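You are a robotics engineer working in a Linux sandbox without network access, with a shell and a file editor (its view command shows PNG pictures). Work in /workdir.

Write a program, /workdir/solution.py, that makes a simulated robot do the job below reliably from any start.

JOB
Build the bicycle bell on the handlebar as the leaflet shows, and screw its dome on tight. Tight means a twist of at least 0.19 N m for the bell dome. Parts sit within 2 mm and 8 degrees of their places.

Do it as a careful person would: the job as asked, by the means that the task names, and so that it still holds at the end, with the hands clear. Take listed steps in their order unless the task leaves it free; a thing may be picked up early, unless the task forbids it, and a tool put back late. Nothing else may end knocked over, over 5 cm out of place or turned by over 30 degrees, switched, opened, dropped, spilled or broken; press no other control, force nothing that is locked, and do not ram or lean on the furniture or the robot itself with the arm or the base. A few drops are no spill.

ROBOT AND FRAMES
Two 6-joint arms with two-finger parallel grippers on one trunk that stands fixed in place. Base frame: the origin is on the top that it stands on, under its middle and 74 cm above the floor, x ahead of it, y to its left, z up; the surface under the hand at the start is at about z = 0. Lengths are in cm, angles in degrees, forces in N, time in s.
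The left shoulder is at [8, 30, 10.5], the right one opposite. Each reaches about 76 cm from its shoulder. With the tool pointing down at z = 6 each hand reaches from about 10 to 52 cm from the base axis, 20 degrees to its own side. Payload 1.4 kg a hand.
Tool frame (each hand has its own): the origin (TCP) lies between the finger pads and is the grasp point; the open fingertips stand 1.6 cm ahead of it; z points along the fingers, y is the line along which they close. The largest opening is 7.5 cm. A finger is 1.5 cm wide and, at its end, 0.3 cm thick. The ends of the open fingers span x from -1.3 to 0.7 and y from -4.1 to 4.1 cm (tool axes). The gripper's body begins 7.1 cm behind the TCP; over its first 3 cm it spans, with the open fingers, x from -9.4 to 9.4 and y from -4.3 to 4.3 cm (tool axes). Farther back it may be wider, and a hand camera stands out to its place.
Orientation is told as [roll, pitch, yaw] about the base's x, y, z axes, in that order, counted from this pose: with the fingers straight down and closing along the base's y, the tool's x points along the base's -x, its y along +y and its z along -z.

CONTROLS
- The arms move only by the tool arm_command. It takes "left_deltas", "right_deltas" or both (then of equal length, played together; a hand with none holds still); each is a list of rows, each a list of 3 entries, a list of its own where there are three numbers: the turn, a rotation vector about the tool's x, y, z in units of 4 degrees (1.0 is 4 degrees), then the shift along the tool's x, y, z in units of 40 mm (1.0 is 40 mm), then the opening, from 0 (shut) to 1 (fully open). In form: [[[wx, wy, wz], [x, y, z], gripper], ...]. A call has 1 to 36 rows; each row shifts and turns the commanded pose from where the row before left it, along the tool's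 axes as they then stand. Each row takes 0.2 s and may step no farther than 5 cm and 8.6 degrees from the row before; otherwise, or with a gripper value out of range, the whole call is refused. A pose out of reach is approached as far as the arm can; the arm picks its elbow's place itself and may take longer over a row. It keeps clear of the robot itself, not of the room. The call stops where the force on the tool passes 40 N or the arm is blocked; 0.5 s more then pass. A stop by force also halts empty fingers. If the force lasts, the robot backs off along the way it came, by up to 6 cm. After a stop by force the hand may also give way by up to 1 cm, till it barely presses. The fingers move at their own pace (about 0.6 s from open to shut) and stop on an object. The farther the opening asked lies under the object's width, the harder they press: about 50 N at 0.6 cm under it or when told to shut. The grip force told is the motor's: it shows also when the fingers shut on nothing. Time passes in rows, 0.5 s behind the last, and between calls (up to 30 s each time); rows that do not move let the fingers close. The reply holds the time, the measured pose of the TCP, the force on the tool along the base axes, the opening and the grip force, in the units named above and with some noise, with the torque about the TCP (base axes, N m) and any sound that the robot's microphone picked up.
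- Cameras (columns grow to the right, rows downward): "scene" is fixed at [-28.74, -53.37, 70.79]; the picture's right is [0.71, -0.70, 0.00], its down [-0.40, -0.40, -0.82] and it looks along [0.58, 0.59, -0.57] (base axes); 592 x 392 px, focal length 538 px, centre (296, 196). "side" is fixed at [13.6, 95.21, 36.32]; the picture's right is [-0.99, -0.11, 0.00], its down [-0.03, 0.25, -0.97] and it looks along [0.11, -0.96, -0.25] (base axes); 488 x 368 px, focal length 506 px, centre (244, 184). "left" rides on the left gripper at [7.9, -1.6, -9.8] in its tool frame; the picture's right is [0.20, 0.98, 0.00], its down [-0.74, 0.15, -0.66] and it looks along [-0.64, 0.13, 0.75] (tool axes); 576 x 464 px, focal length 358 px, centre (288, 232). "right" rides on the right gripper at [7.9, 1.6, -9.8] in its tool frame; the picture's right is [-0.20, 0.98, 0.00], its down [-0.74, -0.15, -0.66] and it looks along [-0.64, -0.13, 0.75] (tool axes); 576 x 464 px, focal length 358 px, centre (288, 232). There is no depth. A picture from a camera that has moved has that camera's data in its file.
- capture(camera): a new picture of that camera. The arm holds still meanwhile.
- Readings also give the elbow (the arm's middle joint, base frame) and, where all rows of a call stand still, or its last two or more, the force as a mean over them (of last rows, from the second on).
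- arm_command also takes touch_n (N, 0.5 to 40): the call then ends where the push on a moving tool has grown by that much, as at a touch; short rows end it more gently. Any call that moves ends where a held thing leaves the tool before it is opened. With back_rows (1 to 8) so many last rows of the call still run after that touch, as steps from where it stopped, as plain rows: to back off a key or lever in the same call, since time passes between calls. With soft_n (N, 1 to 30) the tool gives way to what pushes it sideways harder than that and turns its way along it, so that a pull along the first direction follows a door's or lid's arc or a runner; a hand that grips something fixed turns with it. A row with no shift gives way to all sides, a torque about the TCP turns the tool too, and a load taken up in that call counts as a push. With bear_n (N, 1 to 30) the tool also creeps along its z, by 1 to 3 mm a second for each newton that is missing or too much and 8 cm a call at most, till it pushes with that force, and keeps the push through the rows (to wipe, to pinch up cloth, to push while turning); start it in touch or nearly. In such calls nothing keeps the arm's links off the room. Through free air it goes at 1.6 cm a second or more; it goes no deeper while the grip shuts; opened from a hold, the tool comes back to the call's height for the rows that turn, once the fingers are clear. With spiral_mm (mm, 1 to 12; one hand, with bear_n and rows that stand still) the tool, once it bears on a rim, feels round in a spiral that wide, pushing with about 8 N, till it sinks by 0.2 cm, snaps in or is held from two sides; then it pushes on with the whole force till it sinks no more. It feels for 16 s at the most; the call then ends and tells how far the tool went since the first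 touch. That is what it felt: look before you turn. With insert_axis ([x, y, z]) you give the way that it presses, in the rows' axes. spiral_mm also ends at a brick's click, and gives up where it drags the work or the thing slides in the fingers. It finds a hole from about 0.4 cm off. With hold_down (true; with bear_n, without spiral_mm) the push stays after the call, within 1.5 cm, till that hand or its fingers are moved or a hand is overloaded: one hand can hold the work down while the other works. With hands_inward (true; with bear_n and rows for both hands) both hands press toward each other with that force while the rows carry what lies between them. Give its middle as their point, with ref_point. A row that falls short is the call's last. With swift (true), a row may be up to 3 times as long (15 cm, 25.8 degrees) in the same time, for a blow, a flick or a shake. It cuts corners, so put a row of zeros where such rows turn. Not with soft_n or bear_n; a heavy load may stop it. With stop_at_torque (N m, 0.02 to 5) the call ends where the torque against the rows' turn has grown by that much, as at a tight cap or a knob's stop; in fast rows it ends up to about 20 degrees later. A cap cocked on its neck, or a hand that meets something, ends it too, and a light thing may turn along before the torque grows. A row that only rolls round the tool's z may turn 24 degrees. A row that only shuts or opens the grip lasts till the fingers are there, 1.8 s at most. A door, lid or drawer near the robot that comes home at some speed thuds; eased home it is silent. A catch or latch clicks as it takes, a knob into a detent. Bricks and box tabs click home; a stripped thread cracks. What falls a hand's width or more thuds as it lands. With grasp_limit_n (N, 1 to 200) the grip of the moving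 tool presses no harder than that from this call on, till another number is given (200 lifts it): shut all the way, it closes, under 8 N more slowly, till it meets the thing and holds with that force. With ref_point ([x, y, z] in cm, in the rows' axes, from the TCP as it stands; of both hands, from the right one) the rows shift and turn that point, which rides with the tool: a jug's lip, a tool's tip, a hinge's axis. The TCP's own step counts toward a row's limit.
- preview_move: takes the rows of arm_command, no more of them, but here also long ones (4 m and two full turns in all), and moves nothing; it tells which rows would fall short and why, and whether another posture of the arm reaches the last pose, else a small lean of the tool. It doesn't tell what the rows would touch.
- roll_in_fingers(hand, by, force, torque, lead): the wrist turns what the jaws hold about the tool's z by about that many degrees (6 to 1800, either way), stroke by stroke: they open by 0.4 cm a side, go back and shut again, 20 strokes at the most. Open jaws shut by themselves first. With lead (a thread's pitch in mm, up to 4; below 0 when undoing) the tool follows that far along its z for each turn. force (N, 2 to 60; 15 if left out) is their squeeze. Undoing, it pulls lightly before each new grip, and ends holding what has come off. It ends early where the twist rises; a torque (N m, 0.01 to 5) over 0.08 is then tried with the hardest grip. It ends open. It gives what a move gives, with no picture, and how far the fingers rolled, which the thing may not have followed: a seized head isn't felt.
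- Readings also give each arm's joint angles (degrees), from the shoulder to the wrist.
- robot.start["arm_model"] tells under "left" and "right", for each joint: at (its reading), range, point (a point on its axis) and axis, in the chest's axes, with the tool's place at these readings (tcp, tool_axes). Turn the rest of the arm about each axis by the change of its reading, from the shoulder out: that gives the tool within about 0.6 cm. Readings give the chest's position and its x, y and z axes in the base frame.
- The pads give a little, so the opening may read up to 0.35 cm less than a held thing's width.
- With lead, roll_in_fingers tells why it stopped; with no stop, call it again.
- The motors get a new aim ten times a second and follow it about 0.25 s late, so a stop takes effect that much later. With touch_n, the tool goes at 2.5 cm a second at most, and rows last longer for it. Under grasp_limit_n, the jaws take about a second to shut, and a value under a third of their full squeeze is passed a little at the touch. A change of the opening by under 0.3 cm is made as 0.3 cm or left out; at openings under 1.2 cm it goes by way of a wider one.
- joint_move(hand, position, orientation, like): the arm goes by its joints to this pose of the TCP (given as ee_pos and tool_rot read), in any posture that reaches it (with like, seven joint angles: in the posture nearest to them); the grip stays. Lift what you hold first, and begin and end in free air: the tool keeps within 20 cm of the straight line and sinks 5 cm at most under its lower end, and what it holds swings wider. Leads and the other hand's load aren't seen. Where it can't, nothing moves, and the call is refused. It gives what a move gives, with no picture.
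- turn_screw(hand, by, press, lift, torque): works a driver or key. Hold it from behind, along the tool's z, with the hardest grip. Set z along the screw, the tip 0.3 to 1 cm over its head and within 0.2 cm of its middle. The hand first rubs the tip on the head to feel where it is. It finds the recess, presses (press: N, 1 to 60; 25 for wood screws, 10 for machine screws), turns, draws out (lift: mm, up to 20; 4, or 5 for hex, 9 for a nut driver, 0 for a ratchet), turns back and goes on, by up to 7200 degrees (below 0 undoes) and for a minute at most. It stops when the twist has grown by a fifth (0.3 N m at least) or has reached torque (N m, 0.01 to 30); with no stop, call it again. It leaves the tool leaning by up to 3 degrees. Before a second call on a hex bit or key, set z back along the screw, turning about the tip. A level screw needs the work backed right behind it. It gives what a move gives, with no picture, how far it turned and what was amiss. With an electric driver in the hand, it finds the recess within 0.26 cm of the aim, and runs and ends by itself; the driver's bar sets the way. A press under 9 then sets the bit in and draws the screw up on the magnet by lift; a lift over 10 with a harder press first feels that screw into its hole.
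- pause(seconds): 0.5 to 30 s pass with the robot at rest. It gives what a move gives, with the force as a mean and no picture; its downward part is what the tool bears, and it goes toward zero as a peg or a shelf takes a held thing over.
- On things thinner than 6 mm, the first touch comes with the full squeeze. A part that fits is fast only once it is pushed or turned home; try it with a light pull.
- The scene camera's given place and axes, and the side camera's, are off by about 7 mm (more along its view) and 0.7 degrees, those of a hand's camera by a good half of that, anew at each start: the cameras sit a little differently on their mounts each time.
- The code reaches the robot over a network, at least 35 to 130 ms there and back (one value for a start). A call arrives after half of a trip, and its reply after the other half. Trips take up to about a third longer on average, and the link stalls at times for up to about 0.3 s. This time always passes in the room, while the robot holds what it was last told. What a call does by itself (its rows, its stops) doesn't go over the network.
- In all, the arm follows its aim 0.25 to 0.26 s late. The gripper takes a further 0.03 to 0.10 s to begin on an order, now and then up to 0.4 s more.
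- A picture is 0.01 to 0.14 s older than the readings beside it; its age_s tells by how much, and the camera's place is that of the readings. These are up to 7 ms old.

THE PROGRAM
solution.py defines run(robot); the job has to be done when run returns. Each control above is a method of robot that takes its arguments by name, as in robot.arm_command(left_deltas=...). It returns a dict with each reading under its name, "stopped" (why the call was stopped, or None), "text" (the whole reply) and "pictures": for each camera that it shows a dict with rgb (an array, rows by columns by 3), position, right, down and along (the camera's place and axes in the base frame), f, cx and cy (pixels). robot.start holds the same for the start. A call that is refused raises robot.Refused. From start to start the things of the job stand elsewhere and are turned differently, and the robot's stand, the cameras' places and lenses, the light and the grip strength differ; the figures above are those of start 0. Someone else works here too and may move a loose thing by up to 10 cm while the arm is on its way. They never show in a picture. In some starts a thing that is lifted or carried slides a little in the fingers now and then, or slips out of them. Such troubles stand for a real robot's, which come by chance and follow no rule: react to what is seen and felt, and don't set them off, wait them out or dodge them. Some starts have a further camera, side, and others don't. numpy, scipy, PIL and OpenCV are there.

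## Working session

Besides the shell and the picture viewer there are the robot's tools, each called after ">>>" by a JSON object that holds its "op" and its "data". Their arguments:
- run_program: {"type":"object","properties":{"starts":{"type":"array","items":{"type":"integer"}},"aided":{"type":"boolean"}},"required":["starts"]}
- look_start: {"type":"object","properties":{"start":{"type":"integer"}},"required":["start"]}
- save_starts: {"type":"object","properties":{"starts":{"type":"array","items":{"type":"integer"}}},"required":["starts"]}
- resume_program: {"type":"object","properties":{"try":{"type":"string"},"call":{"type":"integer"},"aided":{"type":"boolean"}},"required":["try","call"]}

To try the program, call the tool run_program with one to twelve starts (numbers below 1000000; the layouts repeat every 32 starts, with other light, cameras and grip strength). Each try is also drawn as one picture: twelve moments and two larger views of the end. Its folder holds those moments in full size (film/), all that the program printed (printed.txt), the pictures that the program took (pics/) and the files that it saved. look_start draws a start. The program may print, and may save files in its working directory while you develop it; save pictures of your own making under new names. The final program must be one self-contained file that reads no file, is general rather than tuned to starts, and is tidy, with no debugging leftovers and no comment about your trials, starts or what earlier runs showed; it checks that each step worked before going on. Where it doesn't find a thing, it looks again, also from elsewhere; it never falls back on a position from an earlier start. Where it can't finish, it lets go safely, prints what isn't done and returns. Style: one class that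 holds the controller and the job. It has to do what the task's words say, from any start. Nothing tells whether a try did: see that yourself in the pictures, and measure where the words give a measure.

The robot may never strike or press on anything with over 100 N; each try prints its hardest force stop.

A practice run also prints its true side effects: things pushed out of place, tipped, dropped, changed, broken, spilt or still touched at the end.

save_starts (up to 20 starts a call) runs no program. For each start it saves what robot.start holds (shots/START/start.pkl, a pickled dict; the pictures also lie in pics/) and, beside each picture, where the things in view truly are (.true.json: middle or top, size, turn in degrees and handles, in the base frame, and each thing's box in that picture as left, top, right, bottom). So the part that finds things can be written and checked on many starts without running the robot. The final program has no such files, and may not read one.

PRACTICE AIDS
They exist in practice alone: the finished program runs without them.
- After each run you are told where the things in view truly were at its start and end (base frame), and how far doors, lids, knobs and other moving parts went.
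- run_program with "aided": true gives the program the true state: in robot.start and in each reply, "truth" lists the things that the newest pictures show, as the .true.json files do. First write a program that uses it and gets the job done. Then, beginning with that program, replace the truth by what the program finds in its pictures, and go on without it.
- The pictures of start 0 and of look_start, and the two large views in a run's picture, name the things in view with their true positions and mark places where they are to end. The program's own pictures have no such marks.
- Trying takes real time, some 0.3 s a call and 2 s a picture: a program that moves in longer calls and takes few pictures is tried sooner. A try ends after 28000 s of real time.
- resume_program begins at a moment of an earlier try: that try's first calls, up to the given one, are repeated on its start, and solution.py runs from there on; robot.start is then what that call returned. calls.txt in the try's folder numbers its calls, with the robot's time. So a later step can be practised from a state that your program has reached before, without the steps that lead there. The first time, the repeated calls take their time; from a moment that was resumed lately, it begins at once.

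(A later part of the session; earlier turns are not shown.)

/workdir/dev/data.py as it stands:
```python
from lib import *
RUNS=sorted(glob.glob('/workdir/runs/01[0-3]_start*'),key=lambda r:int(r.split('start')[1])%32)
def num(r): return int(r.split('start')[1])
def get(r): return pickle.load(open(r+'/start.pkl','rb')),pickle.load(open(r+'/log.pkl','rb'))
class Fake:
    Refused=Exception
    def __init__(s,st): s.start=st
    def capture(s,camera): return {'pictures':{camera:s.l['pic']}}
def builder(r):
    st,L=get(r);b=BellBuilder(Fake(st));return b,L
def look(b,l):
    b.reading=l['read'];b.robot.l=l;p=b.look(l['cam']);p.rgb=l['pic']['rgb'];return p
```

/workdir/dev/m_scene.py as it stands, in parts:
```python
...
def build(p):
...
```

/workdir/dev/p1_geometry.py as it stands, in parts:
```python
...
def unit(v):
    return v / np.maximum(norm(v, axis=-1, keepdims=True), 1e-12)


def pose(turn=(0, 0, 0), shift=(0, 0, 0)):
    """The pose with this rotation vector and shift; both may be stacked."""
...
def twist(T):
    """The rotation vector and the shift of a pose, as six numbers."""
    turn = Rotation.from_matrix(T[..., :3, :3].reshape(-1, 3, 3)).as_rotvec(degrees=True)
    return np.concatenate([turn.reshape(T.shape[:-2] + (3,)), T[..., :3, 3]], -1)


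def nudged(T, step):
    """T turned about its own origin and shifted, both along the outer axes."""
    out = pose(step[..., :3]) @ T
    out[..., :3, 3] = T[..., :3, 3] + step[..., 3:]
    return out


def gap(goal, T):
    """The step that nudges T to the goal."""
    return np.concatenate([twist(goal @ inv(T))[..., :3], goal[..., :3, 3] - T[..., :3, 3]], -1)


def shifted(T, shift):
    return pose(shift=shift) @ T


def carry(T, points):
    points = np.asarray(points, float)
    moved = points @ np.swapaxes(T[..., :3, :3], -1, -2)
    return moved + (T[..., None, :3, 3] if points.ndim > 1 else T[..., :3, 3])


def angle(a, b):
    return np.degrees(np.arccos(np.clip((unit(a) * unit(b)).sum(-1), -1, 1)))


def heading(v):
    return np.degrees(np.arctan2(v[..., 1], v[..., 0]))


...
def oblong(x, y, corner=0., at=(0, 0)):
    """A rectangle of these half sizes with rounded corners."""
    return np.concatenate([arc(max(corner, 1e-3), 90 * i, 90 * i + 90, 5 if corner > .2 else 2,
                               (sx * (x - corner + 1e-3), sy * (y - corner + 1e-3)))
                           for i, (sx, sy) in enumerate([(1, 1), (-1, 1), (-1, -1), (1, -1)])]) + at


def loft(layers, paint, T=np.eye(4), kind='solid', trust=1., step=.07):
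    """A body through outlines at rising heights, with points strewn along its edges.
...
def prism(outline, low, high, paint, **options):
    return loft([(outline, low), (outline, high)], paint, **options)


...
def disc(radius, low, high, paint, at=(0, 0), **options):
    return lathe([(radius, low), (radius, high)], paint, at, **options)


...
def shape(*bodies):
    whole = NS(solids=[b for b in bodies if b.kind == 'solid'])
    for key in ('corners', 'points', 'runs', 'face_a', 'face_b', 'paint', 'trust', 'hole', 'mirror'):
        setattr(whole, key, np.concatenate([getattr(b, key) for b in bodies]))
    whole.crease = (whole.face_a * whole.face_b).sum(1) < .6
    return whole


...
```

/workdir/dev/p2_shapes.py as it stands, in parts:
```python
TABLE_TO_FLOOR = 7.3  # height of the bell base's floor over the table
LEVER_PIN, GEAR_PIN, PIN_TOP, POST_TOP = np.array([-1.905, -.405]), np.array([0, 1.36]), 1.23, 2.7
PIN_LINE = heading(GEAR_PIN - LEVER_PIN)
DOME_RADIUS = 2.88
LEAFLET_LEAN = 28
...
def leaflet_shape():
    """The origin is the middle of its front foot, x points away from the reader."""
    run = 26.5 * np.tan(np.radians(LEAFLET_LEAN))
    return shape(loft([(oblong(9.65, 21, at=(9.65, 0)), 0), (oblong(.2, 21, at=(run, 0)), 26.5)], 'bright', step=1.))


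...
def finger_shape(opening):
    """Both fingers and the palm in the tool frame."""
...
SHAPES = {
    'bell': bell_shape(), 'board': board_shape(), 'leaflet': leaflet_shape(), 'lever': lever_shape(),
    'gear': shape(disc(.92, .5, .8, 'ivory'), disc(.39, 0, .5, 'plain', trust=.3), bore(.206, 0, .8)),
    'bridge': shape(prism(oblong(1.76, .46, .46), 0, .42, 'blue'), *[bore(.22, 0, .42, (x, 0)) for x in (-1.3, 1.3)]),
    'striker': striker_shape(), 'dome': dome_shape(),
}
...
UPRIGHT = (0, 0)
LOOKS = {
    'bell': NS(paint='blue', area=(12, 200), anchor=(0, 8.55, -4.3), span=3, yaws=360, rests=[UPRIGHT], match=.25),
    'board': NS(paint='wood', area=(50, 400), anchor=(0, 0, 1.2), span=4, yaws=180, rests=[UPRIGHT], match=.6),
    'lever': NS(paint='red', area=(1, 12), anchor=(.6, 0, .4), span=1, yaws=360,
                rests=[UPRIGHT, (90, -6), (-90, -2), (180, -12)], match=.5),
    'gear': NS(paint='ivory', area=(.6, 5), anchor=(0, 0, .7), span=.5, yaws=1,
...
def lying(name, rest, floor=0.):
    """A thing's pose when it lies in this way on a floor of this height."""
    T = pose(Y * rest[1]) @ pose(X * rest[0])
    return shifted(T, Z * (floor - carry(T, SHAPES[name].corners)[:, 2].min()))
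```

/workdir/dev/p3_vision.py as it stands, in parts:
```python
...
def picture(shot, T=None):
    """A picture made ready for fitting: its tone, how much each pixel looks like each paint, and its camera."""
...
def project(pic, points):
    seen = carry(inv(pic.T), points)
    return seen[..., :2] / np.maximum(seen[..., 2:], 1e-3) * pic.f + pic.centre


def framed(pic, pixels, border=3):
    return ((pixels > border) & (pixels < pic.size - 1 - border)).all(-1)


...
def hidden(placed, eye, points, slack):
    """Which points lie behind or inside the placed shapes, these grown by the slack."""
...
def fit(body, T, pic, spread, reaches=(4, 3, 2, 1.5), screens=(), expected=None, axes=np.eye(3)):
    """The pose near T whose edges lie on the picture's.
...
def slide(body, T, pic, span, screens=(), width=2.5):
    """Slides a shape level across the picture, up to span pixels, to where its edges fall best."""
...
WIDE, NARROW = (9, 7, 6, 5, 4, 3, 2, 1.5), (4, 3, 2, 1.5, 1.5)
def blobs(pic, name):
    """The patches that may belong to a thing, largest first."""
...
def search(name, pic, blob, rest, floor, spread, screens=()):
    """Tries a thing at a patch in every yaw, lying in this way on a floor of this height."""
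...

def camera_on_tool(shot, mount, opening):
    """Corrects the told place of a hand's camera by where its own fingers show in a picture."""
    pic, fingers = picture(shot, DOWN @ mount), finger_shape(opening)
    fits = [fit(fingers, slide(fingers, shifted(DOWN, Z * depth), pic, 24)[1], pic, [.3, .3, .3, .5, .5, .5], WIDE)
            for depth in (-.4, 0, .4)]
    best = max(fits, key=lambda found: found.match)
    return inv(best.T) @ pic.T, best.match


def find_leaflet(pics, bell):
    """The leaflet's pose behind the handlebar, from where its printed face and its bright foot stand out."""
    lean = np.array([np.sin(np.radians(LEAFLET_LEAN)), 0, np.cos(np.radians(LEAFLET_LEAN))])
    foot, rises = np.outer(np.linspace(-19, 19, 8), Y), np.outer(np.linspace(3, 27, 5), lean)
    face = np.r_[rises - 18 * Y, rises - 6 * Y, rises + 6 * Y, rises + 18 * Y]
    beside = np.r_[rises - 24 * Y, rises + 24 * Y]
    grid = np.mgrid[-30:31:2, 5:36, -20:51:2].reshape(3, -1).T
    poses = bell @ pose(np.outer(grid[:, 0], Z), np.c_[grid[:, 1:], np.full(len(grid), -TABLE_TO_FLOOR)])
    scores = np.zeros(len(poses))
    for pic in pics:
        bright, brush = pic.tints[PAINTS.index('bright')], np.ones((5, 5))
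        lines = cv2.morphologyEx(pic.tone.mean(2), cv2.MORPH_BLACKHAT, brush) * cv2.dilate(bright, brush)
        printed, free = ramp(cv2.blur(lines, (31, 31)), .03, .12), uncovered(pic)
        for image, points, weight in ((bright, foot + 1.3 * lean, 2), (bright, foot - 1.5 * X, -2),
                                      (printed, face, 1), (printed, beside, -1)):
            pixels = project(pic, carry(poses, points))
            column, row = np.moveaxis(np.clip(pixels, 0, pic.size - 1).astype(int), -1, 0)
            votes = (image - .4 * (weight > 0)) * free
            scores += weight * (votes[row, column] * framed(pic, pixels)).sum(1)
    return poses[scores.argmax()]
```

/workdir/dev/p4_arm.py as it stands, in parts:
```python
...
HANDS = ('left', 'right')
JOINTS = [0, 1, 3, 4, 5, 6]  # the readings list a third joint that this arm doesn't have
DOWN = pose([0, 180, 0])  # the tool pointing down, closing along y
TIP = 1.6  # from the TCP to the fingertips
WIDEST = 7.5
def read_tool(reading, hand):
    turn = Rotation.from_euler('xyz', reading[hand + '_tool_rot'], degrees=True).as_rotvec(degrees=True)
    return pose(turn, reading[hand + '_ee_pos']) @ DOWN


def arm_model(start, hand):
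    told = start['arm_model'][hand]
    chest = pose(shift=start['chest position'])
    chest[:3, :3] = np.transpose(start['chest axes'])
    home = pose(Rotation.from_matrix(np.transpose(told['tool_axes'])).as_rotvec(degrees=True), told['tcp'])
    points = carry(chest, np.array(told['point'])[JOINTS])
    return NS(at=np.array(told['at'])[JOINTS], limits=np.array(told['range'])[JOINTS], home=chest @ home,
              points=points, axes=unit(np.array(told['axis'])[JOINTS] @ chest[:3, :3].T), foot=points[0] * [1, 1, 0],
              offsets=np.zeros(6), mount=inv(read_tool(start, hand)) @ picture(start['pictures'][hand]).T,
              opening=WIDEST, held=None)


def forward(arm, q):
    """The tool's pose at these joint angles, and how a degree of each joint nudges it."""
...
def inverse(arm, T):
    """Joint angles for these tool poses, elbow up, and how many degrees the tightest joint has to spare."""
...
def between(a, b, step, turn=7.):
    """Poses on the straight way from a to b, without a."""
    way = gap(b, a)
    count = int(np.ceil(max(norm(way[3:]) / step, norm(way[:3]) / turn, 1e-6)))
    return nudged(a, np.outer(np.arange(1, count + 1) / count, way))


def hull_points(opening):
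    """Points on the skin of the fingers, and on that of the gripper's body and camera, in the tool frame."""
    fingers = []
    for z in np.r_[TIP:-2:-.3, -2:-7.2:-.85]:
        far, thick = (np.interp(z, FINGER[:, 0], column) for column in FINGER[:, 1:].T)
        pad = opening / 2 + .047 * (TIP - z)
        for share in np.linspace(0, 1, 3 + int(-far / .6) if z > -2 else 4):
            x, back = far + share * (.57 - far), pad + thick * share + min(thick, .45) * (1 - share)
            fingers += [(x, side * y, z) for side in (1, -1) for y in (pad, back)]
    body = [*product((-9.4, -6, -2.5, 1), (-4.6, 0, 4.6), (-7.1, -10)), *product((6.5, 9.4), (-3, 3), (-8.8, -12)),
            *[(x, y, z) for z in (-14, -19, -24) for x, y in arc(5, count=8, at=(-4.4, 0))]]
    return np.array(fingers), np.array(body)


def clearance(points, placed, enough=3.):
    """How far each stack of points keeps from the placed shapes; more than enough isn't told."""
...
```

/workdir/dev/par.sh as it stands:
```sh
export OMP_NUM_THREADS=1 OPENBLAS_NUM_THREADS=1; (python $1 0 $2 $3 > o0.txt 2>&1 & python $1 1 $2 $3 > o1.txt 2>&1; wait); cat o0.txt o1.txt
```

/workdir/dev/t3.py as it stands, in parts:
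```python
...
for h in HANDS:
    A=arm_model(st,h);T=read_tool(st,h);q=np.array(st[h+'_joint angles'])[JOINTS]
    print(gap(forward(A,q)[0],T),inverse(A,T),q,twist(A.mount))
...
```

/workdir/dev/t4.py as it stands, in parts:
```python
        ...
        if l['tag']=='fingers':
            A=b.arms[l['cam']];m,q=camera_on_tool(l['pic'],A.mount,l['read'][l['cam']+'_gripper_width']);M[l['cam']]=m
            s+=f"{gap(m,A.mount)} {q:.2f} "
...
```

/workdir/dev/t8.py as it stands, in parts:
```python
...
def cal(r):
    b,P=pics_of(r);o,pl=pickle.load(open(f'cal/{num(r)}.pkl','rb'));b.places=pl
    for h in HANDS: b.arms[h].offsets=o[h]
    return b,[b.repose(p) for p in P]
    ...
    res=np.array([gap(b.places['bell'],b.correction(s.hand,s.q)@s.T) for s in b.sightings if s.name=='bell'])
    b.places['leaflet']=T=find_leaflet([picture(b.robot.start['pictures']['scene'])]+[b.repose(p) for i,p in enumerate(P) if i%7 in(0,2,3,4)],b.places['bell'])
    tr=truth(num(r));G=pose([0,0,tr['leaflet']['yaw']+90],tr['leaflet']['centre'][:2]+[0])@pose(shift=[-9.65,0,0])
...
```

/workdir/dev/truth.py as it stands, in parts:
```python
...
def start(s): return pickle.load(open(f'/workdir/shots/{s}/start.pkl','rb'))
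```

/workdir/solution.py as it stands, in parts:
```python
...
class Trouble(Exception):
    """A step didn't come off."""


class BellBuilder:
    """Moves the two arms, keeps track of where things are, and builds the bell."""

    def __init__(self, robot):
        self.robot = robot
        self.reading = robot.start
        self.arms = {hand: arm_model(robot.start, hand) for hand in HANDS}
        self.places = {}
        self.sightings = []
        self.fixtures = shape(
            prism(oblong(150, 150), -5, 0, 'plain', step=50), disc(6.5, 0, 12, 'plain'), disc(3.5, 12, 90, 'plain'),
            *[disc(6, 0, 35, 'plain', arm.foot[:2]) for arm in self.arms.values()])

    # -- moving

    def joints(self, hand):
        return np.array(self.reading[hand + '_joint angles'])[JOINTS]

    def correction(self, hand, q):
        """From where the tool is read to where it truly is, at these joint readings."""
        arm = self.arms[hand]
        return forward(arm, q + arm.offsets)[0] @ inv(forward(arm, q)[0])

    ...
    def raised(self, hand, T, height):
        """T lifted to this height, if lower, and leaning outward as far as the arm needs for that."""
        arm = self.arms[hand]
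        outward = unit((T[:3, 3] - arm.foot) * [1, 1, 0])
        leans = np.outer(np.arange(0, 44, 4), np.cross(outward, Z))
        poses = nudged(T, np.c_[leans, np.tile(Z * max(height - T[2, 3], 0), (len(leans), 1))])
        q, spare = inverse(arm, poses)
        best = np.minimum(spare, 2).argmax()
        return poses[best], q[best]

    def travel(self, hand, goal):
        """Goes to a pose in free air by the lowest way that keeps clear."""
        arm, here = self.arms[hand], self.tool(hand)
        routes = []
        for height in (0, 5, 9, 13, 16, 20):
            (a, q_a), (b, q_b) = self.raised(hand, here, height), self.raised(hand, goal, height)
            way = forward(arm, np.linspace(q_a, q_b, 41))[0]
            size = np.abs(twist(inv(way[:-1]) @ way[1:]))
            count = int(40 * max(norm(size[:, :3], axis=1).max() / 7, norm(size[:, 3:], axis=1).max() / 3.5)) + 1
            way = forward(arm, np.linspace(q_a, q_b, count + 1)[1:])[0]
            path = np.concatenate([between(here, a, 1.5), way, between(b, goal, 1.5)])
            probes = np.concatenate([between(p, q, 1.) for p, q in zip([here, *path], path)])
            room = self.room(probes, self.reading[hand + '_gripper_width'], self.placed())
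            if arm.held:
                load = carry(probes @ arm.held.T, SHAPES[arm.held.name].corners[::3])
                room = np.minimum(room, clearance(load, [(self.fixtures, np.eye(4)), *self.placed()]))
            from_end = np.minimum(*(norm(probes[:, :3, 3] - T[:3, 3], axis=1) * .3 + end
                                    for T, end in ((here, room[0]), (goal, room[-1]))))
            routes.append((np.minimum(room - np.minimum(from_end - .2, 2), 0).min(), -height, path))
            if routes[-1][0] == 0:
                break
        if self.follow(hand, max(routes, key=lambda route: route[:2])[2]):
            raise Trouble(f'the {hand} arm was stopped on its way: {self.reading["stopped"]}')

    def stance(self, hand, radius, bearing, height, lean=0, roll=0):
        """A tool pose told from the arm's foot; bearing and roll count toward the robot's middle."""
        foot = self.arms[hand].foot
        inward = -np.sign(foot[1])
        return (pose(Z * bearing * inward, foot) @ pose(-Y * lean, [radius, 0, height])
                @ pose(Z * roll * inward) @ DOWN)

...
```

```bash
cd /workdir/dev; python - <<'E'
s=open('p4_arm.py').read()
s=s.replace('''"""Points on the skin of the fingers, and on that of the gripper's body and camera, in the tool frame."""''','''"""Points on the skin of the fingers' ends, and on the rest of the hand with its camera, in the tool frame."""''')
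s=s.replace('''    return np.array(fingers), np.array(body)
''','''    points = np.array(fingers + body)
    return points[points[:, 2] > -2], points[points[:, 2] <= -2]
''')
s=s.replace("opening=WIDEST, held=None)","opening=WIDEST, held=None, parked=False)")
s+='''

# ---------------------------------------------------------------------------------------------- parts

def grasps(name, *kinds):
    """The ways to hold a part: the tool's poses in its frame, the widths, and whether it can be seated so.

    Each kind tells the width, the point that is pinched, how far the fingertips pass it, and the yaws and tilts.
    """
    found = []
    for kind, (width, point, depth, yaws, tilts) in enumerate(kinds):
        tools = np.array([pose(Z * yaw, point) @ pose(Y * tilt) @ DOWN @ pose(shift=[-.06, 0, depth - TIP])
                          for yaw, tilt in product(yaws, tilts)])
        free = clearance(carry(tools, hull_points(width + .3)[0]), [(SHAPES[name], np.eye(4))]) > 0
        found += [(T, width, kind) for T in tools[free]]
    tools, widths, kind = map(np.array, zip(*found))
    apart = norm(gap(tools[:, None], tools)[..., :3], axis=-1)
    return NS(tools=tools, widths=widths, seats=kind == 0,
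              swap=np.where((kind[:, None] == kind) & (apart < 17), (apart / 10) ** 2, np.inf))


STEEP, ROUND = range(-16, 17, 4), range(-180, 180, 4)
ANY_YAW, BOTH_WAYS = range(0, 360, 15), (0, 180)

# The parts in the leaflet's order: the seat on the bell, the height at which the part meets its pin,
# the yaws that make no difference, and the grasps.
PARTS = {
    'lever': NS(seat=pose(Z * (PIN_LINE + 180), [*LEVER_PIN, 0]), entry=PIN_TOP, alike=(0,), grasps=grasps(
        'lever', (.91, (0, 0, .62), .3, ANY_YAW, STEEP[::2]),
        *[(.6, (2.66, y - .19, .85), .15, (86, 266), ROUND) for y in (-.6, 0, .6)])),
    'gear': NS(seat=pose(shift=[*GEAR_PIN, 0]), entry=PIN_TOP, alike=ANY_YAW, grasps=grasps(
        'gear', (1.84, (0, 0, .65), .3, (0,), STEEP), (1.84, (0, 0, .5), .15, (0,), ROUND))),
    'bridge': NS(seat=pose(Z * PIN_LINE, [*(LEVER_PIN + GEAR_PIN) / 2, .8]), entry=PIN_TOP, alike=BOTH_WAYS,
                 grasps=grasps('bridge', (3.52, (0, 0, .3), .2, (90,), STEEP), (3.52, (0, 0, .21), .15, (90,), ROUND))),
    'striker': NS(seat=pose(Z * 90, [0, 0, .4]), entry=POST_TOP, alike=BOTH_WAYS, grasps=grasps(
        'striker', (1.16, (0, 0, 1.06), .2, (0,), STEEP), (4.29, (0, 0, 1.25), .25, (90,), ROUND),
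        (.78, (0, 0, .3), .1, (90,), ROUND))),
    'dome': NS(seat=pose(shift=[0, 0, .4]), entry=1.2, alike=ANY_YAW, grasps=grasps(
        'dome', (2 * DOME_RADIUS, (0, 0, .9), .5, (0,), (0,)), (2 * DOME_RADIUS, (0, 0, .9), .5, (0,), STEEP))),
}
'''
open('p4_arm.py','w').write(s)
E
cat > p5_job.py <<'E'


# ------------------------------------------------------------------------------------------------ job

HOVER = 3.5  # how high over a grasp or a seat the hand stops to look
SLACK = 1.  # how much wider than a part the fingers open


class Trouble(Exception):
    """A step didn't come off."""


class BellBuilder:
    """Moves the two arms, keeps track of where things are, and builds the bell."""

    def __init__(self, robot):
        self.robot = robot
        self.reading = robot.start
        self.arms = {hand: arm_model(robot.start, hand) for hand in HANDS}
        self.places = {}
        self.seated = []
        self.sightings = []
        self.fixtures = shape(
            prism(oblong(150, 150), -5, 0, 'plain', step=50), disc(6.5, 0, 12, 'plain'), disc(3.5, 12, 90, 'plain'),
            *[disc(6, 0, 35, 'plain', arm.foot[:2]) for arm in self.arms.values()])
        self.table = np.mgrid[0:60:3, -57:48:3, 1:2].reshape(3, -1).T
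        self.unseen = np.ones(len(self.table))

    # -- moving

    def joints(self, hand):
        return np.array(self.reading[hand + '_joint angles'])[JOINTS]

    def width(self, hand):
        return self.reading[hand + '_gripper_width']

    def correction(self, hand, q):
        """From where the tool is read to where it truly is, at these joint readings."""
        arm = self.arms[hand]
        return forward(arm, q + arm.offsets)[0] @ inv(forward(arm, q)[0])

    def tool(self, hand):
        return self.correction(hand, self.joints(hand)) @ read_tool(self.reading, hand)

    def rows(self, hand, path):
        arm = self.arms[hand]
        aims = inv(self.correction(hand, inverse(arm, path)[0] - arm.offsets)) @ path
        steps = twist(inv(np.concatenate([[read_tool(self.reading, hand)], aims[:-1]])) @ aims) / 4
        return [[step[:3].tolist(), step[3:].tolist(), arm.opening / WIDEST] for step in steps]

    def command(self, hand, rows, **options):
        self.reading = self.robot.arm_command(**{hand + '_deltas': rows}, **options)
        return self.reading['stopped']

    def stay(self, hand, count=1, **options):
        return self.command(hand, [[[0, 0, 0], [0, 0, 0], self.arms[hand].opening / WIDEST]] * count, **options)

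    def follow(self, hand, path):
        self.arms[hand].parked = False
        for first in range(0, len(path), 36):
            if self.command(hand, self.rows(hand, path[first:first + 36])):
                raise Trouble(f'the {hand} arm was stopped: {self.reading["stopped"]}')

    def move(self, hand, goal, step=1.):
        self.follow(hand, between(self.tool(hand), goal, step))

    def settle(self, hand, goal, within=.05, tries=4):
        """Moves to a pose, and makes up for what the soft joints leave."""
        for _ in range(tries):
            self.move(hand, goal, .6)
            miss = gap(goal, self.tool(hand))
            if norm(miss[3:5]) < within and abs(miss[5]) < 1.5 * within and norm(miss[:3]) < 1:
                break
        self.say('settle', _, miss)  # dbg

    def grip(self, hand, opening, **options):
        self.arms[hand].opening = min(opening, WIDEST)
        self.stay(hand, **options)

    def placed(self, *but):
        return [(SHAPES[name], T) for name, T in self.places.items() if name not in but]

    def obstacles(self, hand, *but):
        other = HANDS[hand == 'left']
        idle = shape(disc(9, 0, 40, 'plain', step=9)), pose(shift=carry(self.stance(other, *PARKING), [0, 0, TIP]))
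        return [(self.fixtures, np.eye(4)), idle, *self.placed(*but)]

    def room(self, hand, tools, opening, *but):
        """How far the fingers' ends and the rest of a hand in these poses keep from everything else."""
        obstacles = self.obstacles(hand, *but)
        return [clearance(carry(tools, points), obstacles) for points in hull_points(opening)]

    def raised(self, hand, T, height):
        """T lifted to this height, if lower, and leaning outward as far as the arm needs for that."""
        arm = self.arms[hand]
        outward = unit((T[:3, 3] - arm.foot) * [1, 1, 0])
        leans = np.outer(np.arange(0, 44, 4), np.cross(outward, Z))
        poses = nudged(T, np.c_[leans, np.tile(Z * max(height - T[2, 3], 0), (len(leans), 1))])
        q, spare = inverse(arm, poses)
        best = np.minimum(spare, 2).argmax()
        return poses[best], q[best]

    def travel(self, hand, goal):
        """Goes to a pose in free air by the lowest way that keeps clear."""
        arm, here = self.arms[hand], self.tool(hand)
        routes = []
        for height in (0, 6, 9, 13, 16, 20):
            (a, q_a), (b, q_b) = self.raised(hand, here, height), self.raised(hand, goal, height)
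            way = forward(arm, np.linspace(q_a, q_b, 41))[0]
            size = np.abs(twist(inv(way[:-1]) @ way[1:]))
            count = int(40 * max(norm(size[:, :3], axis=1).max() / 7, norm(size[:, 3:], axis=1).max() / 3.5)) + 1
            way = forward(arm, np.linspace(q_a, q_b, count + 1)[1:])[0]
            path = np.concatenate([between(here, a, 1.5), way, between(b, goal, 1.5)])
            probes = np.concatenate([between(p, q, 1.) for p, q in zip([here, *path], path)])
            room = np.minimum(*self.room(hand, probes, max(arm.opening, self.width(hand))))
            if arm.held:
                load = carry(probes @ arm.held.T, SHAPES[arm.held.name].points[::15])
                room = np.minimum(room, clearance(load, self.obstacles(hand)))
            from_end = np.minimum(*(norm(probes[:, :3, 3] - T[:3, 3], axis=1) * .3 + end
                                    for T, end in ((here, room[0]), (goal, room[-1]))))
            routes.append((np.minimum(room - np.minimum(from_end - .2, 2), 0).min(), -height, path))
            if routes[-1][0] == 0:
                break
        if routes[-1][0] < 0: self.say('tight route', [round(r[0], 1) for r in routes])  # dbg
        self.follow(hand, max(routes, key=lambda route: route[:2])[2])

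    def stance(self, hand, radius, bearing, height, lean=0, roll=0):
        """A tool pose told from the arm's foot; bearing and roll count toward the robot's middle."""
        foot = self.arms[hand].foot
        inward = -np.sign(foot[1])
        return (pose(Z * bearing * inward, foot) @ pose(-Y * lean, [radius, 0, height])
                @ pose(Z * roll * inward) @ DOWN)

    def park(self, hand):
        if not self.arms[hand].parked:
            self.travel(hand, self.stance(hand, *PARKING))
            self.arms[hand].parked = True

    def go(self, hand, goal):
        """Travels with one hand, the other being out of the way."""
        self.park(HANDS[hand == 'left'])
        self.travel(hand, goal)

    # -- looking

    def look(self, hand):
        pic = picture(self.robot.capture(camera=hand)['pictures'][hand])
        pic.hand, pic.q, pic.read = hand, self.joints(hand), read_tool(self.reading, hand)
        pic.fingers = finger_shape(self.width(hand))
        return self.repose(pic)

    def repose(self, pic):
        """Brings the place of a picture's camera up to date with the calibration."""
        pic.tool = self.correction(pic.hand, pic.q) @ pic.read
        pic.T, pic.screens = pic.tool @ self.arms[pic.hand].mount, [(pic.fingers, pic.tool)]
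        return pic

    def sight(self, name, pic):
        """Looks for the bell or the board in a picture, and keeps what it shows for the calibration."""
        for blob in blobs(pic, name)[:1]:
            found = search(name, pic, blob, UPRIGHT, 0, [3, 3, 10, 3, 3, 2])
            if found.match > LOOKS[name].match and found.share > .3:
                doubt = 9 * inv(found.sureness + .01 * np.eye(6)) + np.diag(np.square([.3, .3, .3, .12, .12, .12]))
                self.sightings.append(NS(name=name, hand=pic.hand, q=pic.q, merit=found.match * found.share,
                                         T=inv(self.correction(pic.hand, pic.q)) @ found.T,
                                         weight=np.linalg.cholesky(inv(doubt)).T))

    def calibrate(self):
        """Finds the joints' zero errors under which the bell and the board show level, and the bell at one place."""
        def misses(unknown):
            self.arms['left'].offsets, self.arms['right'].offsets = unknown[:6], unknown[6:12]
            self.places['bell'] = pose(Z * unknown[12], [*unknown[13:], TABLE_TO_FLOOR])
            out = [unknown[:12]]
            for seen in self.sightings:
                T = self.correction(seen.hand, seen.q) @ seen.T
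                if seen.name == 'board':
                    self.places['board'] = pose(Z * heading(T[:3, 0]), T[:3, 3] * [1, 1, 0])
                miss = seen.weight @ gap(self.places[seen.name], T)
                out.append(miss / (1 + miss @ miss / 16) ** .4)
            return np.concatenate(out)

        self.sightings.sort(key=lambda seen: seen.merit)
        bell = [seen.T for seen in self.sightings if seen.name == 'bell'][-1]
        guess = np.r_[np.zeros(12), heading(bell[:3, 0]), bell[:2, 3]]
        misses(least_squares(misses, guess, xtol=1e-3, ftol=1e-3).x)

    def floor(self, spot):
        """The height of what a small thing at this spot would lie on."""
        heights = np.arange(0, 2.2, .05)
        column = (spot * [1, 1, 0] + np.outer(heights, Z))[:, None]
        return heights[clearance(column, self.placed('leaflet', *PARTS)) < .02].max(initial=0)

    def spot(self, name, pic):
        """Looks for a loose part anywhere in a picture."""
        others, finds = self.placed(name, 'board'), []
        for blob in blobs(pic, name)[:6]:
            if not hidden([(self.fixtures, np.eye(4)), *others], pic.T[:3, 3], blob.spot[None] + Z * .3, .25)[0]:
                finds += [search(name, pic, blob, rest, self.floor(blob.spot), [4, 4, 15, 2, 2, .4], others)
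                          for rest in LOOKS[name].rests]
                best = max(finds, key=lambda found: found.match * np.sqrt(found.share))
                if best.match * np.sqrt(best.share) > LOOKS[name].match:
                    self.places[name] = best.T
                    self.say('spotted', name, best.match, best.share, twist(best.T))  # dbg
                    return True

    def in_view(self, hand, tool):
        """How well the hand's camera would show each point of the table from this pose."""
        lens = picture(self.robot.start['pictures'][hand], tool @ self.arms[hand].mount) if 0 else self.arms[hand].lens
        lens.T = tool @ self.arms[hand].mount
        shown = framed(lens, project(lens, self.table), 30)
        shown[shown] = ~hidden([(OPEN_HAND, tool), *self.placed(*PARTS, 'board')], lens.T[:3, 3], self.table[shown], .8)
        return shown * np.minimum(26 / norm(self.table - lens.T[:3, 3], axis=1), 1) ** 3

    def find(self, names, doubt):
        """Looks about until these parts are spotted, first where the doubt about the table is greatest."""
        views = []
        for hand in HANDS:
            tools = np.array([self.stance(hand, radius, bearing, height, lean, roll)
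                              for (radius, height, lean), bearing, roll in product(
                                  ((19, 13, 0), (27, 12, 0), (35, 10, 0), (43, 11, 20), (50, 12, 35)),
                                  range(-45, 91, 15), (-80, 0, 80))])
            tools = tools[(inverse(self.arms[hand], tools)[1] > 3)
                          & (np.minimum(*self.room(hand, tools, WIDEST)) > 2.5)]
            views += [NS(hand=hand, tool=tool, shows=self.in_view(hand, tool)) for tool in tools]
        for _ in range(30):
            if all(name in self.places for name in names):
                return
            views.sort(key=lambda view: view.shows @ doubt * (.6 if self.arms[view.hand].parked else 1))
            view = views.pop()
            self.arms[view.hand].opening = WIDEST
            self.go(view.hand, view.tool)
            pic, doubt = self.look(view.hand), doubt * (1 - .85 * view.shows)
            for name in names:
                if name not in self.places:
                    self.spot(name, pic)
        raise Trouble('not found: ' + ', '.join(name for name in names if name not in self.places))

    def survey(self):
        """Measures the cameras' and the joints' errors, and finds everything."""
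        for hand in HANDS:
            self.move(hand, shifted(self.tool(hand), [-10, 0, 3]), 3)
        pics, outlooks = [], []
        for hand, arm in self.arms.items():
            self.go(hand, self.stance(hand, 25, 0, 24, 55))
            outlooks.append(self.look(hand))
            arm.mount = camera_on_tool(outlooks[-1], arm.mount)
            for radius, bearing, roll in ((24, 30, 0), (26, 60, 0), (30, 55, -70), (30, 35, 70), (28, 40, 110)):
                self.go(hand, self.stance(hand, radius, bearing, 15, 0, roll))
                pics.append(self.look(hand))
                for name in ('bell', 'board'):
                    self.sight(name, pics[-1])
        if not any(seen.name == 'bell' for seen in self.sightings):
            raise Trouble('not found: the base of the bell')
        self.calibrate()
        self.places['leaflet'] = find_leaflet(
            [picture(self.robot.start['pictures']['scene']), *map(self.repose, outlooks + pics)], self.places['bell'])
        for pic in pics:
            self.unseen *= 1 - .85 * self.in_view(pic.hand, pic.tool)
            for name in PARTS:
                if name not in self.places:
                    self.spot(name, pic)
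        self.find(PARTS, self.unseen)

    # -- planning

    def efforts(self, hand, name, poses):
        """How awkward each grasp is on a part in each of these poses, and the tool poses that go with them."""
        part, arm = PARTS[name], self.arms[hand]
        tools = (poses[:, None] @ pose(np.outer(part.alike, Z)))[:, :, None] @ part.grasps.tools
        tilt, effort = angle(tools[..., :3, 2], -Z), np.full(tools.shape[:3], np.inf)
        for width in set(part.grasps.widths):
            k = (tilt < 50) & (part.grasps.widths == width) & (norm(tools[..., :3, 3] - arm.foot, axis=-1) < 60)
            if k.any():
                spare = np.minimum(inverse(arm, tools[k])[1], inverse(arm, shifted(tools[k], Z * HOVER))[1])
                k[k], spare = spare > 2, spare[spare > 2]
                tips, rest = self.room(hand, tools[k], width + SLACK, name)
                effort[k] = (2 / spare + (tilt[k] / 35) ** 2 + .03 / np.maximum(tips + .03, 1e-9)
                             + .25 / np.maximum(rest - .3, 1e-9))
        best = effort.argmin(1)[:, None]
        return np.take_along_axis(effort, best, 1)[:, 0], np.take_along_axis(tools, best[..., None, None], 1)[:, 0]

    def free_spots(self, name):
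        """Free spots on the table: two that both hands reach, and one for each."""
        spots = np.mgrid[10:44:1.5, -40:40:1.5, 0:1].reshape(3, -1).T
        columns = spots[:, None] + np.outer((.5, 2, 5), Z)
        free = np.minimum(clearance(columns, self.placed(name), 12), norm(spots, axis=1) - 8)
        strain = [np.maximum(np.abs(norm(spots - arm.foot, axis=1) - 32) - 7, 0) for arm in self.arms.values()]
        chosen = []
        for needed in ((1, 1), (1, 1), (1, 0), (0, 1)):
            merit = np.sqrt(free.clip(0)) - .15 * (needed @ np.array(strain)) - .005 * np.abs(spots[:, 1])
            chosen.append(spots[merit.argmax()])
            free = free * (norm(spots - chosen[-1], axis=1) > 4)
        return chosen

    def plan(self, name):
        """The first leg of the easiest way to the seat; the part may be put down to be turned or to change hands."""
        part, here = PARTS[name], self.places[name]
        stops = [here, self.places['bell'] @ part.seat]
        for detour in (False, True):
            if detour:
                rests = LOOKS[name].rests if here[2, 2] < .8 else [UPRIGHT]
                stops += [pose(Z * yaw, spot) @ lying(name, rest) for spot in self.free_spots(name) for rest in rests
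                          for yaw in range(0, LOOKS[name].yaws if rest == UPRIGHT else 360, 30)]
            effort, tools = map(np.array, zip(*(self.efforts(hand, name, np.array(stops)) for hand in HANDS)))
            swapped = effort[:, :, None] + part.grasps.swap
            putting = swapped.min(-1)
            putting[:, 1] = np.where(part.grasps.seats, effort[:, 1], np.inf)
            to_go = np.where(np.arange(len(stops)) == 1, 0, np.inf)
            for _ in range(3 * detour):
                to_go = np.minimum(to_go, 1 + (effort + (putting + to_go[:, None]).min(1, keepdims=True)).min((0, 2)))
            total = effort[:, :1] + putting + to_go[:, None]
            total[:, 0] = np.inf
            if total.min() < (100 if detour else 2.5):
                h, stop, g = np.unravel_index(total.argmin(), total.shape)
                self.say('plan', name, HANDS[h], 'stop', stop, 'total', total.min(), 'efforts', effort[h, 0, g], putting[h, stop, g], 'pick', twist(tools[h, 0, g] @ inv(DOWN)), 'put', twist(tools[h, stop, g] @ inv(DOWN)))  # dbg
                return NS(hand=HANDS[h], width=part.grasps.widths[g], tool=tools[h, 0, g], seats=stop == 1,
                          grasp=part.grasps.tools[g], goal=tools[h, stop, g if stop == 1 else swapped[h, stop, g].argmin()])
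        raise Trouble(f'no way to take hold of the {name}')


def run(robot):
    BellBuilder(robot).build()
E
python - <<'E'
s=open('/workdir/dev/p3_vision.py').read()
i=s.index('def camera_on_tool');j=s.index('def find_leaflet')
s=s[:i]+'''def camera_on_tool(pic):
    """Corrects the told place of a hand's camera by where its own fingers show in a picture."""
    view = NS(**vars(pic))
    view.T, view.screens = DOWN @ inv(pic.tool) @ pic.T, []
    starts = [slide(pic.fingers, shifted(DOWN, Z * depth), view, 24)[1] for depth in (-.4, 0, .4)]
    best = max((fit(pic.fingers, T, view, [.3, .3, .3, .5, .5, .5], WIDE) for T in starts), key=lambda f: f.match)
    return inv(best.T) @ view.T, best.match


'''+s[j:]
open('/workdir/dev/p3_vision.py','w').write(s)
s=open('/workdir/dev/p5_job.py').read()
s=s.replace("arm.mount = camera_on_tool(outlooks[-1], arm.mount)","arm.mount, match = camera_on_tool(outlooks[-1])")
s=s.replace("picture(self.robot.start['pictures'][hand], tool @ self.arms[hand].mount) if 0 else ","")
s=s.replace("SLACK = 1.  #","PARKING = (17, -15, 14)  # the stance of an idle hand\nOPEN_HAND = finger_shape(WIDEST)\nSLACK = 1.  #")
s=s.replace("    # -- moving\n","    def say(self, *a): print(f'{self.reading[\"time_s\"]:6.1f} #{getattr(self.robot, \"n\", 0)}', *[np.round(x, 2) if isinstance(x, (float, np.floating, np.ndarray)) else x for x in a])  # dbg\n    # -- moving\n")
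open('/workdir/dev/p5_job.py','w').write(s)
s=open('/workdir/dev/p4_arm.py').read()
s=s.replace("    points = carry(chest, np.array(told['point'])[JOINTS])\n","    points, lens = carry(chest, np.array(told['point'])[JOINTS]), picture(start['pictures'][hand])\n")
s=s.replace("mount=inv(read_tool(start, hand)) @ picture(start['pictures'][hand]).T,","lens=lens, mount=inv(read_tool(start, hand)) @ lens.T,")
open('/workdir/dev/p4_arm.py','w').write(s)
s=open('/workdir/dev/p2_shapes.py').read()
s=s.replace('''    """The origin is the middle of its front foot, x points away from the reader."""
    run = 26.5 * np.tan(np.radians(LEAFLET_LEAN))
    return shape(loft([(oblong(9.65, 21, at=(9.65, 0)), 0), (oblong(.2, 21, at=(run, 0)), 26.5)], 'bright', step=1.))''','''    """Drawn a little too large; the origin is the middle of its front foot, x points away from the reader."""
    top = oblong(1.5, 23.5, at=(26.5 * np.tan(np.radians(LEAFLET_LEAN)), 0))
    return shape(loft([(oblong(11, 23.5, at=(9.65, 0)), 0), (top, 27.5)], 'bright', step=9))''')
open('/workdir/dev/p2_shapes.py','w').write(s)
E
cat > t12.py <<'E'
from t8 import *
for r in RUNS[int(sys.argv[1])::2]:
    if len(sys.argv)>2 and str(num(r)) not in sys.argv[2].split(','): continue
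    b,P=cal(r);t=time.time();print('==',num(r),twist(b.places['bell'])[2:5].round(0))
    say=b.say;b.say=lambda *a:None
    for p in P:
        if p.tag=='survey':
            for n in PARTS:
                if n not in b.places: b.spot(n,p)
    b.say=say;print('   spot',round(time.time()-t),[n for n in PARTS if n not in b.places]);pickle.dump(b.places,open(f'cal/places{num(r)}.pkl','wb'))
    for n in PARTS:
        if n not in b.places: continue
        t=time.time()
        try: b.plan(n)
        except Trouble as e: print(e)
        b.places[n]=b.places['bell']@PARTS[n].seat
        if time.time()-t>4: print('    took',round(time.time()-t))
E
time bash par.sh t12.py 0,33,41,13 | cut -c10-
```

```text
. 24. -1.]
 []
 plan lever left stop 12 total 2.39 efforts 0.39 0.27 pick [   3.46    0.75 -137.28   11.65   19.29    2.02] put [   5.37    1.24 -153.92   15.     -9.77    2.29]
7
 plan gear left stop 1 total 0.71 efforts 0.25 0.46 pick [ 0.06 -5.14 -1.23 34.68 24.22  3.24] put [  -3.65   -2.82 -104.46   24.44    0.56    9.25]
 take hold of the bridge
 plan striker left stop 1 total 1.47 efforts 0.2 1.27 pick [  1.39  -3.38 -36.02  30.81  33.33   2.61] put [ -3.12  -3.15 -89.46  24.44  -0.79  10.16]
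 take hold of the dome
1.  31. -10.]
3 []
 plan lever left stop 123 total 7.44 efforts 0.33 0.25 pick [ -8.46  -4.91 -20.9   37.04  -3.04   2.93] put [  2.66  -9.91 120.06  31.27  41.4    2.91]
13
 plan gear left stop 1 total 0.96 efforts 0.31 0.65 pick [-5.9   8.74 74.55 20.89 18.84  3.36] put [-6.43 10.83 61.21 31.29 -8.83  9.21]
 plan bridge right stop 1 total 0.91 efforts 0.38 0.53 pick [  0.85  -3.65 172.08  13.92  12.51   3.06] put [ -0.    -0.   134.26  30.17  -9.98   9.8 ]
 take hold of the striker
 plan dome right stop 1 total 0.7 efforts 0.33 0.37 pick [  6.51  -2.93 132.24  19.44  -0.64   1.88] put [  0.     0.   -28.55  31.22 -10.5    9.7 ]
4.  31.  10.]
 ['gear']
 plan lever left stop 36 total 2.21 efforts 0.26 0.21 pick [ 0.47 -3.62 26.7  42.17 37.9   1.99] put [ 0.91 -3.93 25.99 30.11 36.78  2.3 ]
7
 plan bridge left stop 1 total 0.71 efforts 0.36 0.35 pick [ -2.2   -3.1  -69.81  45.17  28.74   3.  ] put [ -3.19  -3.11 -91.48  30.64  10.85   9.8 ]
 plan striker left stop 1 total 1.4 efforts 0.63 0.77 pick [  0.65  -0.36 -85.28  45.94  10.21   2.49] put [  -0.     -0.   -134.34   30.95    9.77   10.16]
 take hold of the dome
 30. -6.]
5 []
 plan lever right stop 1 total 1.06 efforts 0.51 0.55 pick [  1.36   1.66 109.29  38.62 -10.09   1.74] put [-0.    0.   -2.03 27.99 -6.41  9.22]
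 plan gear left stop 1 total 0.79 efforts 0.26 0.52 pick [-5.23  6.88 60.27 23.4  15.28  3.88] put [-4.2   7.25 60.06 29.95 -4.43  9.23]
 plan bridge right stop 1 total 0.88 efforts 0.32 0.56 pick [-3.2  -2.14 -2.76 17.45  7.47  3.41] put [  0.     0.   -47.03  28.92  -5.57   9.8 ]
 plan striker right stop 133 total 12.81 efforts 2.31 4.26 pick [ -8.26 -46.97 -22.64  21.84   1.15   2.3 ] put [-27.67  47.93  55.5   31.47 -33.19   1.3 ]
6
 plan dome right stop 1 total 0.71 efforts 0.32 0.39 pick [  3.6   -1.1  142.7   22.03 -20.01   1.93] put [  0.     0.   -29.84  29.89  -6.03   9.7 ]
real	0m56.503s
user	1m16.896s
sys	0m3.077s
```

```bash
cd /workdir/dev; python - <<'E'
s=open('p5_job.py').read()
s=s.replace('''                effort[k] = (2 / spare + (tilt[k] / 35) ** 2 + .03 / np.maximum(tips + .03, 1e-9)
                             + .25 / np.maximum(rest - .3, 1e-9))
''','''                effort[k] = (2 / spare + (tilt[k] / 35) ** 2 + .5 * np.exp(-tips / .12)
                             + np.exp((.5 - rest) / .15) + .3 / np.maximum(rest, .5))
''')
s=s.replace('''                    self.places[name] = best.T
                    self.say('spotted\'''','''                    self.places[name] = self.grounded(name, pic, best.T)
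                    self.say('spotted\'''')
s=s.replace('''    def spot(self, name, pic):''','''    def grounded(self, name, pic, T):
        """T moved along the line of sight till the part rests on what is under it."""
        over = carry(T, SHAPES[name].corners)[:, 2].min() - self.floor(T[:3, 3])
        sight = T[:3, 3] - pic.T[:3, 3]
        return shifted(T, -sight * over / sight[2])

    def spot(self, name, pic):''')
open('p5_job.py','w').write(s)
s=open('t12.py').read()
s=s.replace("except Trouble as e: print(e)","except Trouble as e: print(' '*10,e,twist(b.places[n]),b.efforts('right',n,np.array([b.places[n],b.places['bell']@PARTS[n].seat]))[0].min(1),b.efforts('left',n,np.array([b.places[n],b.places['bell']@PARTS[n].seat]))[0].min(1))").replace("print('==',","print(' '*10,'==',").replace("print('   spot',","print(' '*10,'spot',").replace("print('    took',","print(' '*10,'took',")
open('t12.py','w').write(s)
E
time bash par.sh t12.py > o.txt; cut -c11- o.txt | awk '/==/{printf "\n%s ",$2} /spot/{ if ($3!="[]") printf "%s ",$0} /plan/{printf "| %s %s %s %s ",substr($2,1,2),substr($3,1,1),$5,$7} /no way/{printf "\n   %s\n",$0} /Error/{print}'
```

```text
32 | le r 1 0.77 | ge l 1 0.75 | br r 1 0.79 | st l 87 13.1 | do r 1 0.6 
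33 | le l 12 2.16 | ge l 1 0.64 | br l 1 1.06 | st l 1 1.07 | do r 1 0.56 
35 | le r 1 0.64 | ge r 1 0.93 | br r 1 1.06 | st r 1 2.17 | do r 1 0.52 
37 | le l 11 2.1 | ge r 1 0.69 | br r 1 0.95 | st r 1 2.02 | do r 1 0.56 
39 | le l 1 0.84 | ge l 1 0.76 | br r 1 0.94 | st r 38 12.74 | do r 1 0.55 
41 | le l 123 7.17 | ge l 1 0.88 | br r 1 1.04 | st l 5 8.08 | do r 1 0.54 
43 | le r 1 0.69 | ge l 1 0.61 | br l 1 1.3 | st l 1 1.28 | do r 1 0.58 
13  spot 4 ['gear'] | le l 1 0.65 | br l 1 0.79 | st l 1 1.19 | do l 4 4.18 
47 | le l 25 2.07 | ge r 1 1.39 | br r 1 1.18 | st r 1 0.89 | do r 1 0.49 
49 | le r 1 0.65 | ge l 1 1.08 | br r 1 1.58 | st r 43 3.7 | do r 1 0.54 
51  spot 6 ['gear'] | le l 1 1.45 | br l 1 0.79 | st l 98 13.56 | do l 1 0.51 
53 | le l 1 0.67 | ge l 1 0.65 | br l 1 0.82 | st l 6 2.81 | do l 2 2.71 
55 | le r 23 6.92 | ge r 1 0.63 | br r 1 0.81 | st r 1 1.77 | do r 1 0.57 
57 | le r 1 0.7 | ge r 1 0.75 | br r 1 1.2 | st l 6 2.44 | do r 1 0.48 
59 | le r 1 0.63 | ge r 1 0.71 | br r 1 0.88 | st l 18 2.59 | do r 1 0.52 
61 | le r 7 2.07 | ge r 1 1.0 | br r 1 0.81 | st l 17 2.25 | do r 1 1.24 
63 | le l 1 0.91 | ge l 1 0.78 | br l 1 1.6 | st r 1 1.05 | do r 1 1.14 
0 | le r 1 0.77 | ge l 1 0.71 | br r 1 0.83 | st l 87 12.65 | do r 1 0.6 
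34 | le r 1 0.72 | ge l 1 0.74 | br l 1 0.86 | st r 1 1.97 | do r 1 0.56 
36 | le l 1 1.36 | ge l 1 0.71 | br r 1 1.14 | st l 1 1.65 | do r 1 0.56 
38 | le r 1 0.67 | ge l 3 2.0 | br r 1 0.82 | st r 1 0.97 | do r 1 0.57 
40 | le r 1 0.91 | ge l 1 0.72 | br r 1 1.3 | st l 18 3.02 | do r 1 0.55 
42 | le l 1 0.85 | ge l 1 0.69 | br r 24 54.27 | st l 1 1.26 | do r 1 0.5 
44 | le r 1 0.94 | ge l 1 0.77 | br r 1 1.07 | st l 1 1.71 | do r 1 0.57 
46 | le l 1 1.21 | ge l 1 0.77 | br l 1 1.62 | st l 1 2.06 | do r 1 0.69 
48 | le r 152 6.51 | ge r 1 0.84 | br r 1 0.76 | st l 6 2.29 | do r 2 27.19 
50 | le l 1 0.86 | ge l 1 0.81 | br l 1 1.6 | st r 1 1.39 | do r 1 0.57 
52 | le r 1 0.76 | ge l 1 0.71 | br r 1 1.19 | st r 110 5.6 | do r 1 0.56 
54 | le r 1 0.71 | ge l 1 0.72 | br l 1 0.95 | st l 1 1.85 | do r 1 0.55 
56 | le r 1 0.86 | ge l 1 0.75 | br r 1 1.61 | st r 41 4.73 | do r 1 0.5 
58 | le l 25 2.06 | ge r 1 0.68 | br r 1 0.77 | st r 1 0.89 | do r 1 0.53 
60 | le r 1 0.9 | ge l 1 0.82 | br l 1 1.54 | st r 1 1.05 | do r 1 0.55 
62 | le l 12 1.99 | ge r 1 0.87 | br r 1 0.77 | st r 1 0.91 | do r 1 0.63 
real	3m44.609s
user	6m31.043s
sys	0m5.500s
```

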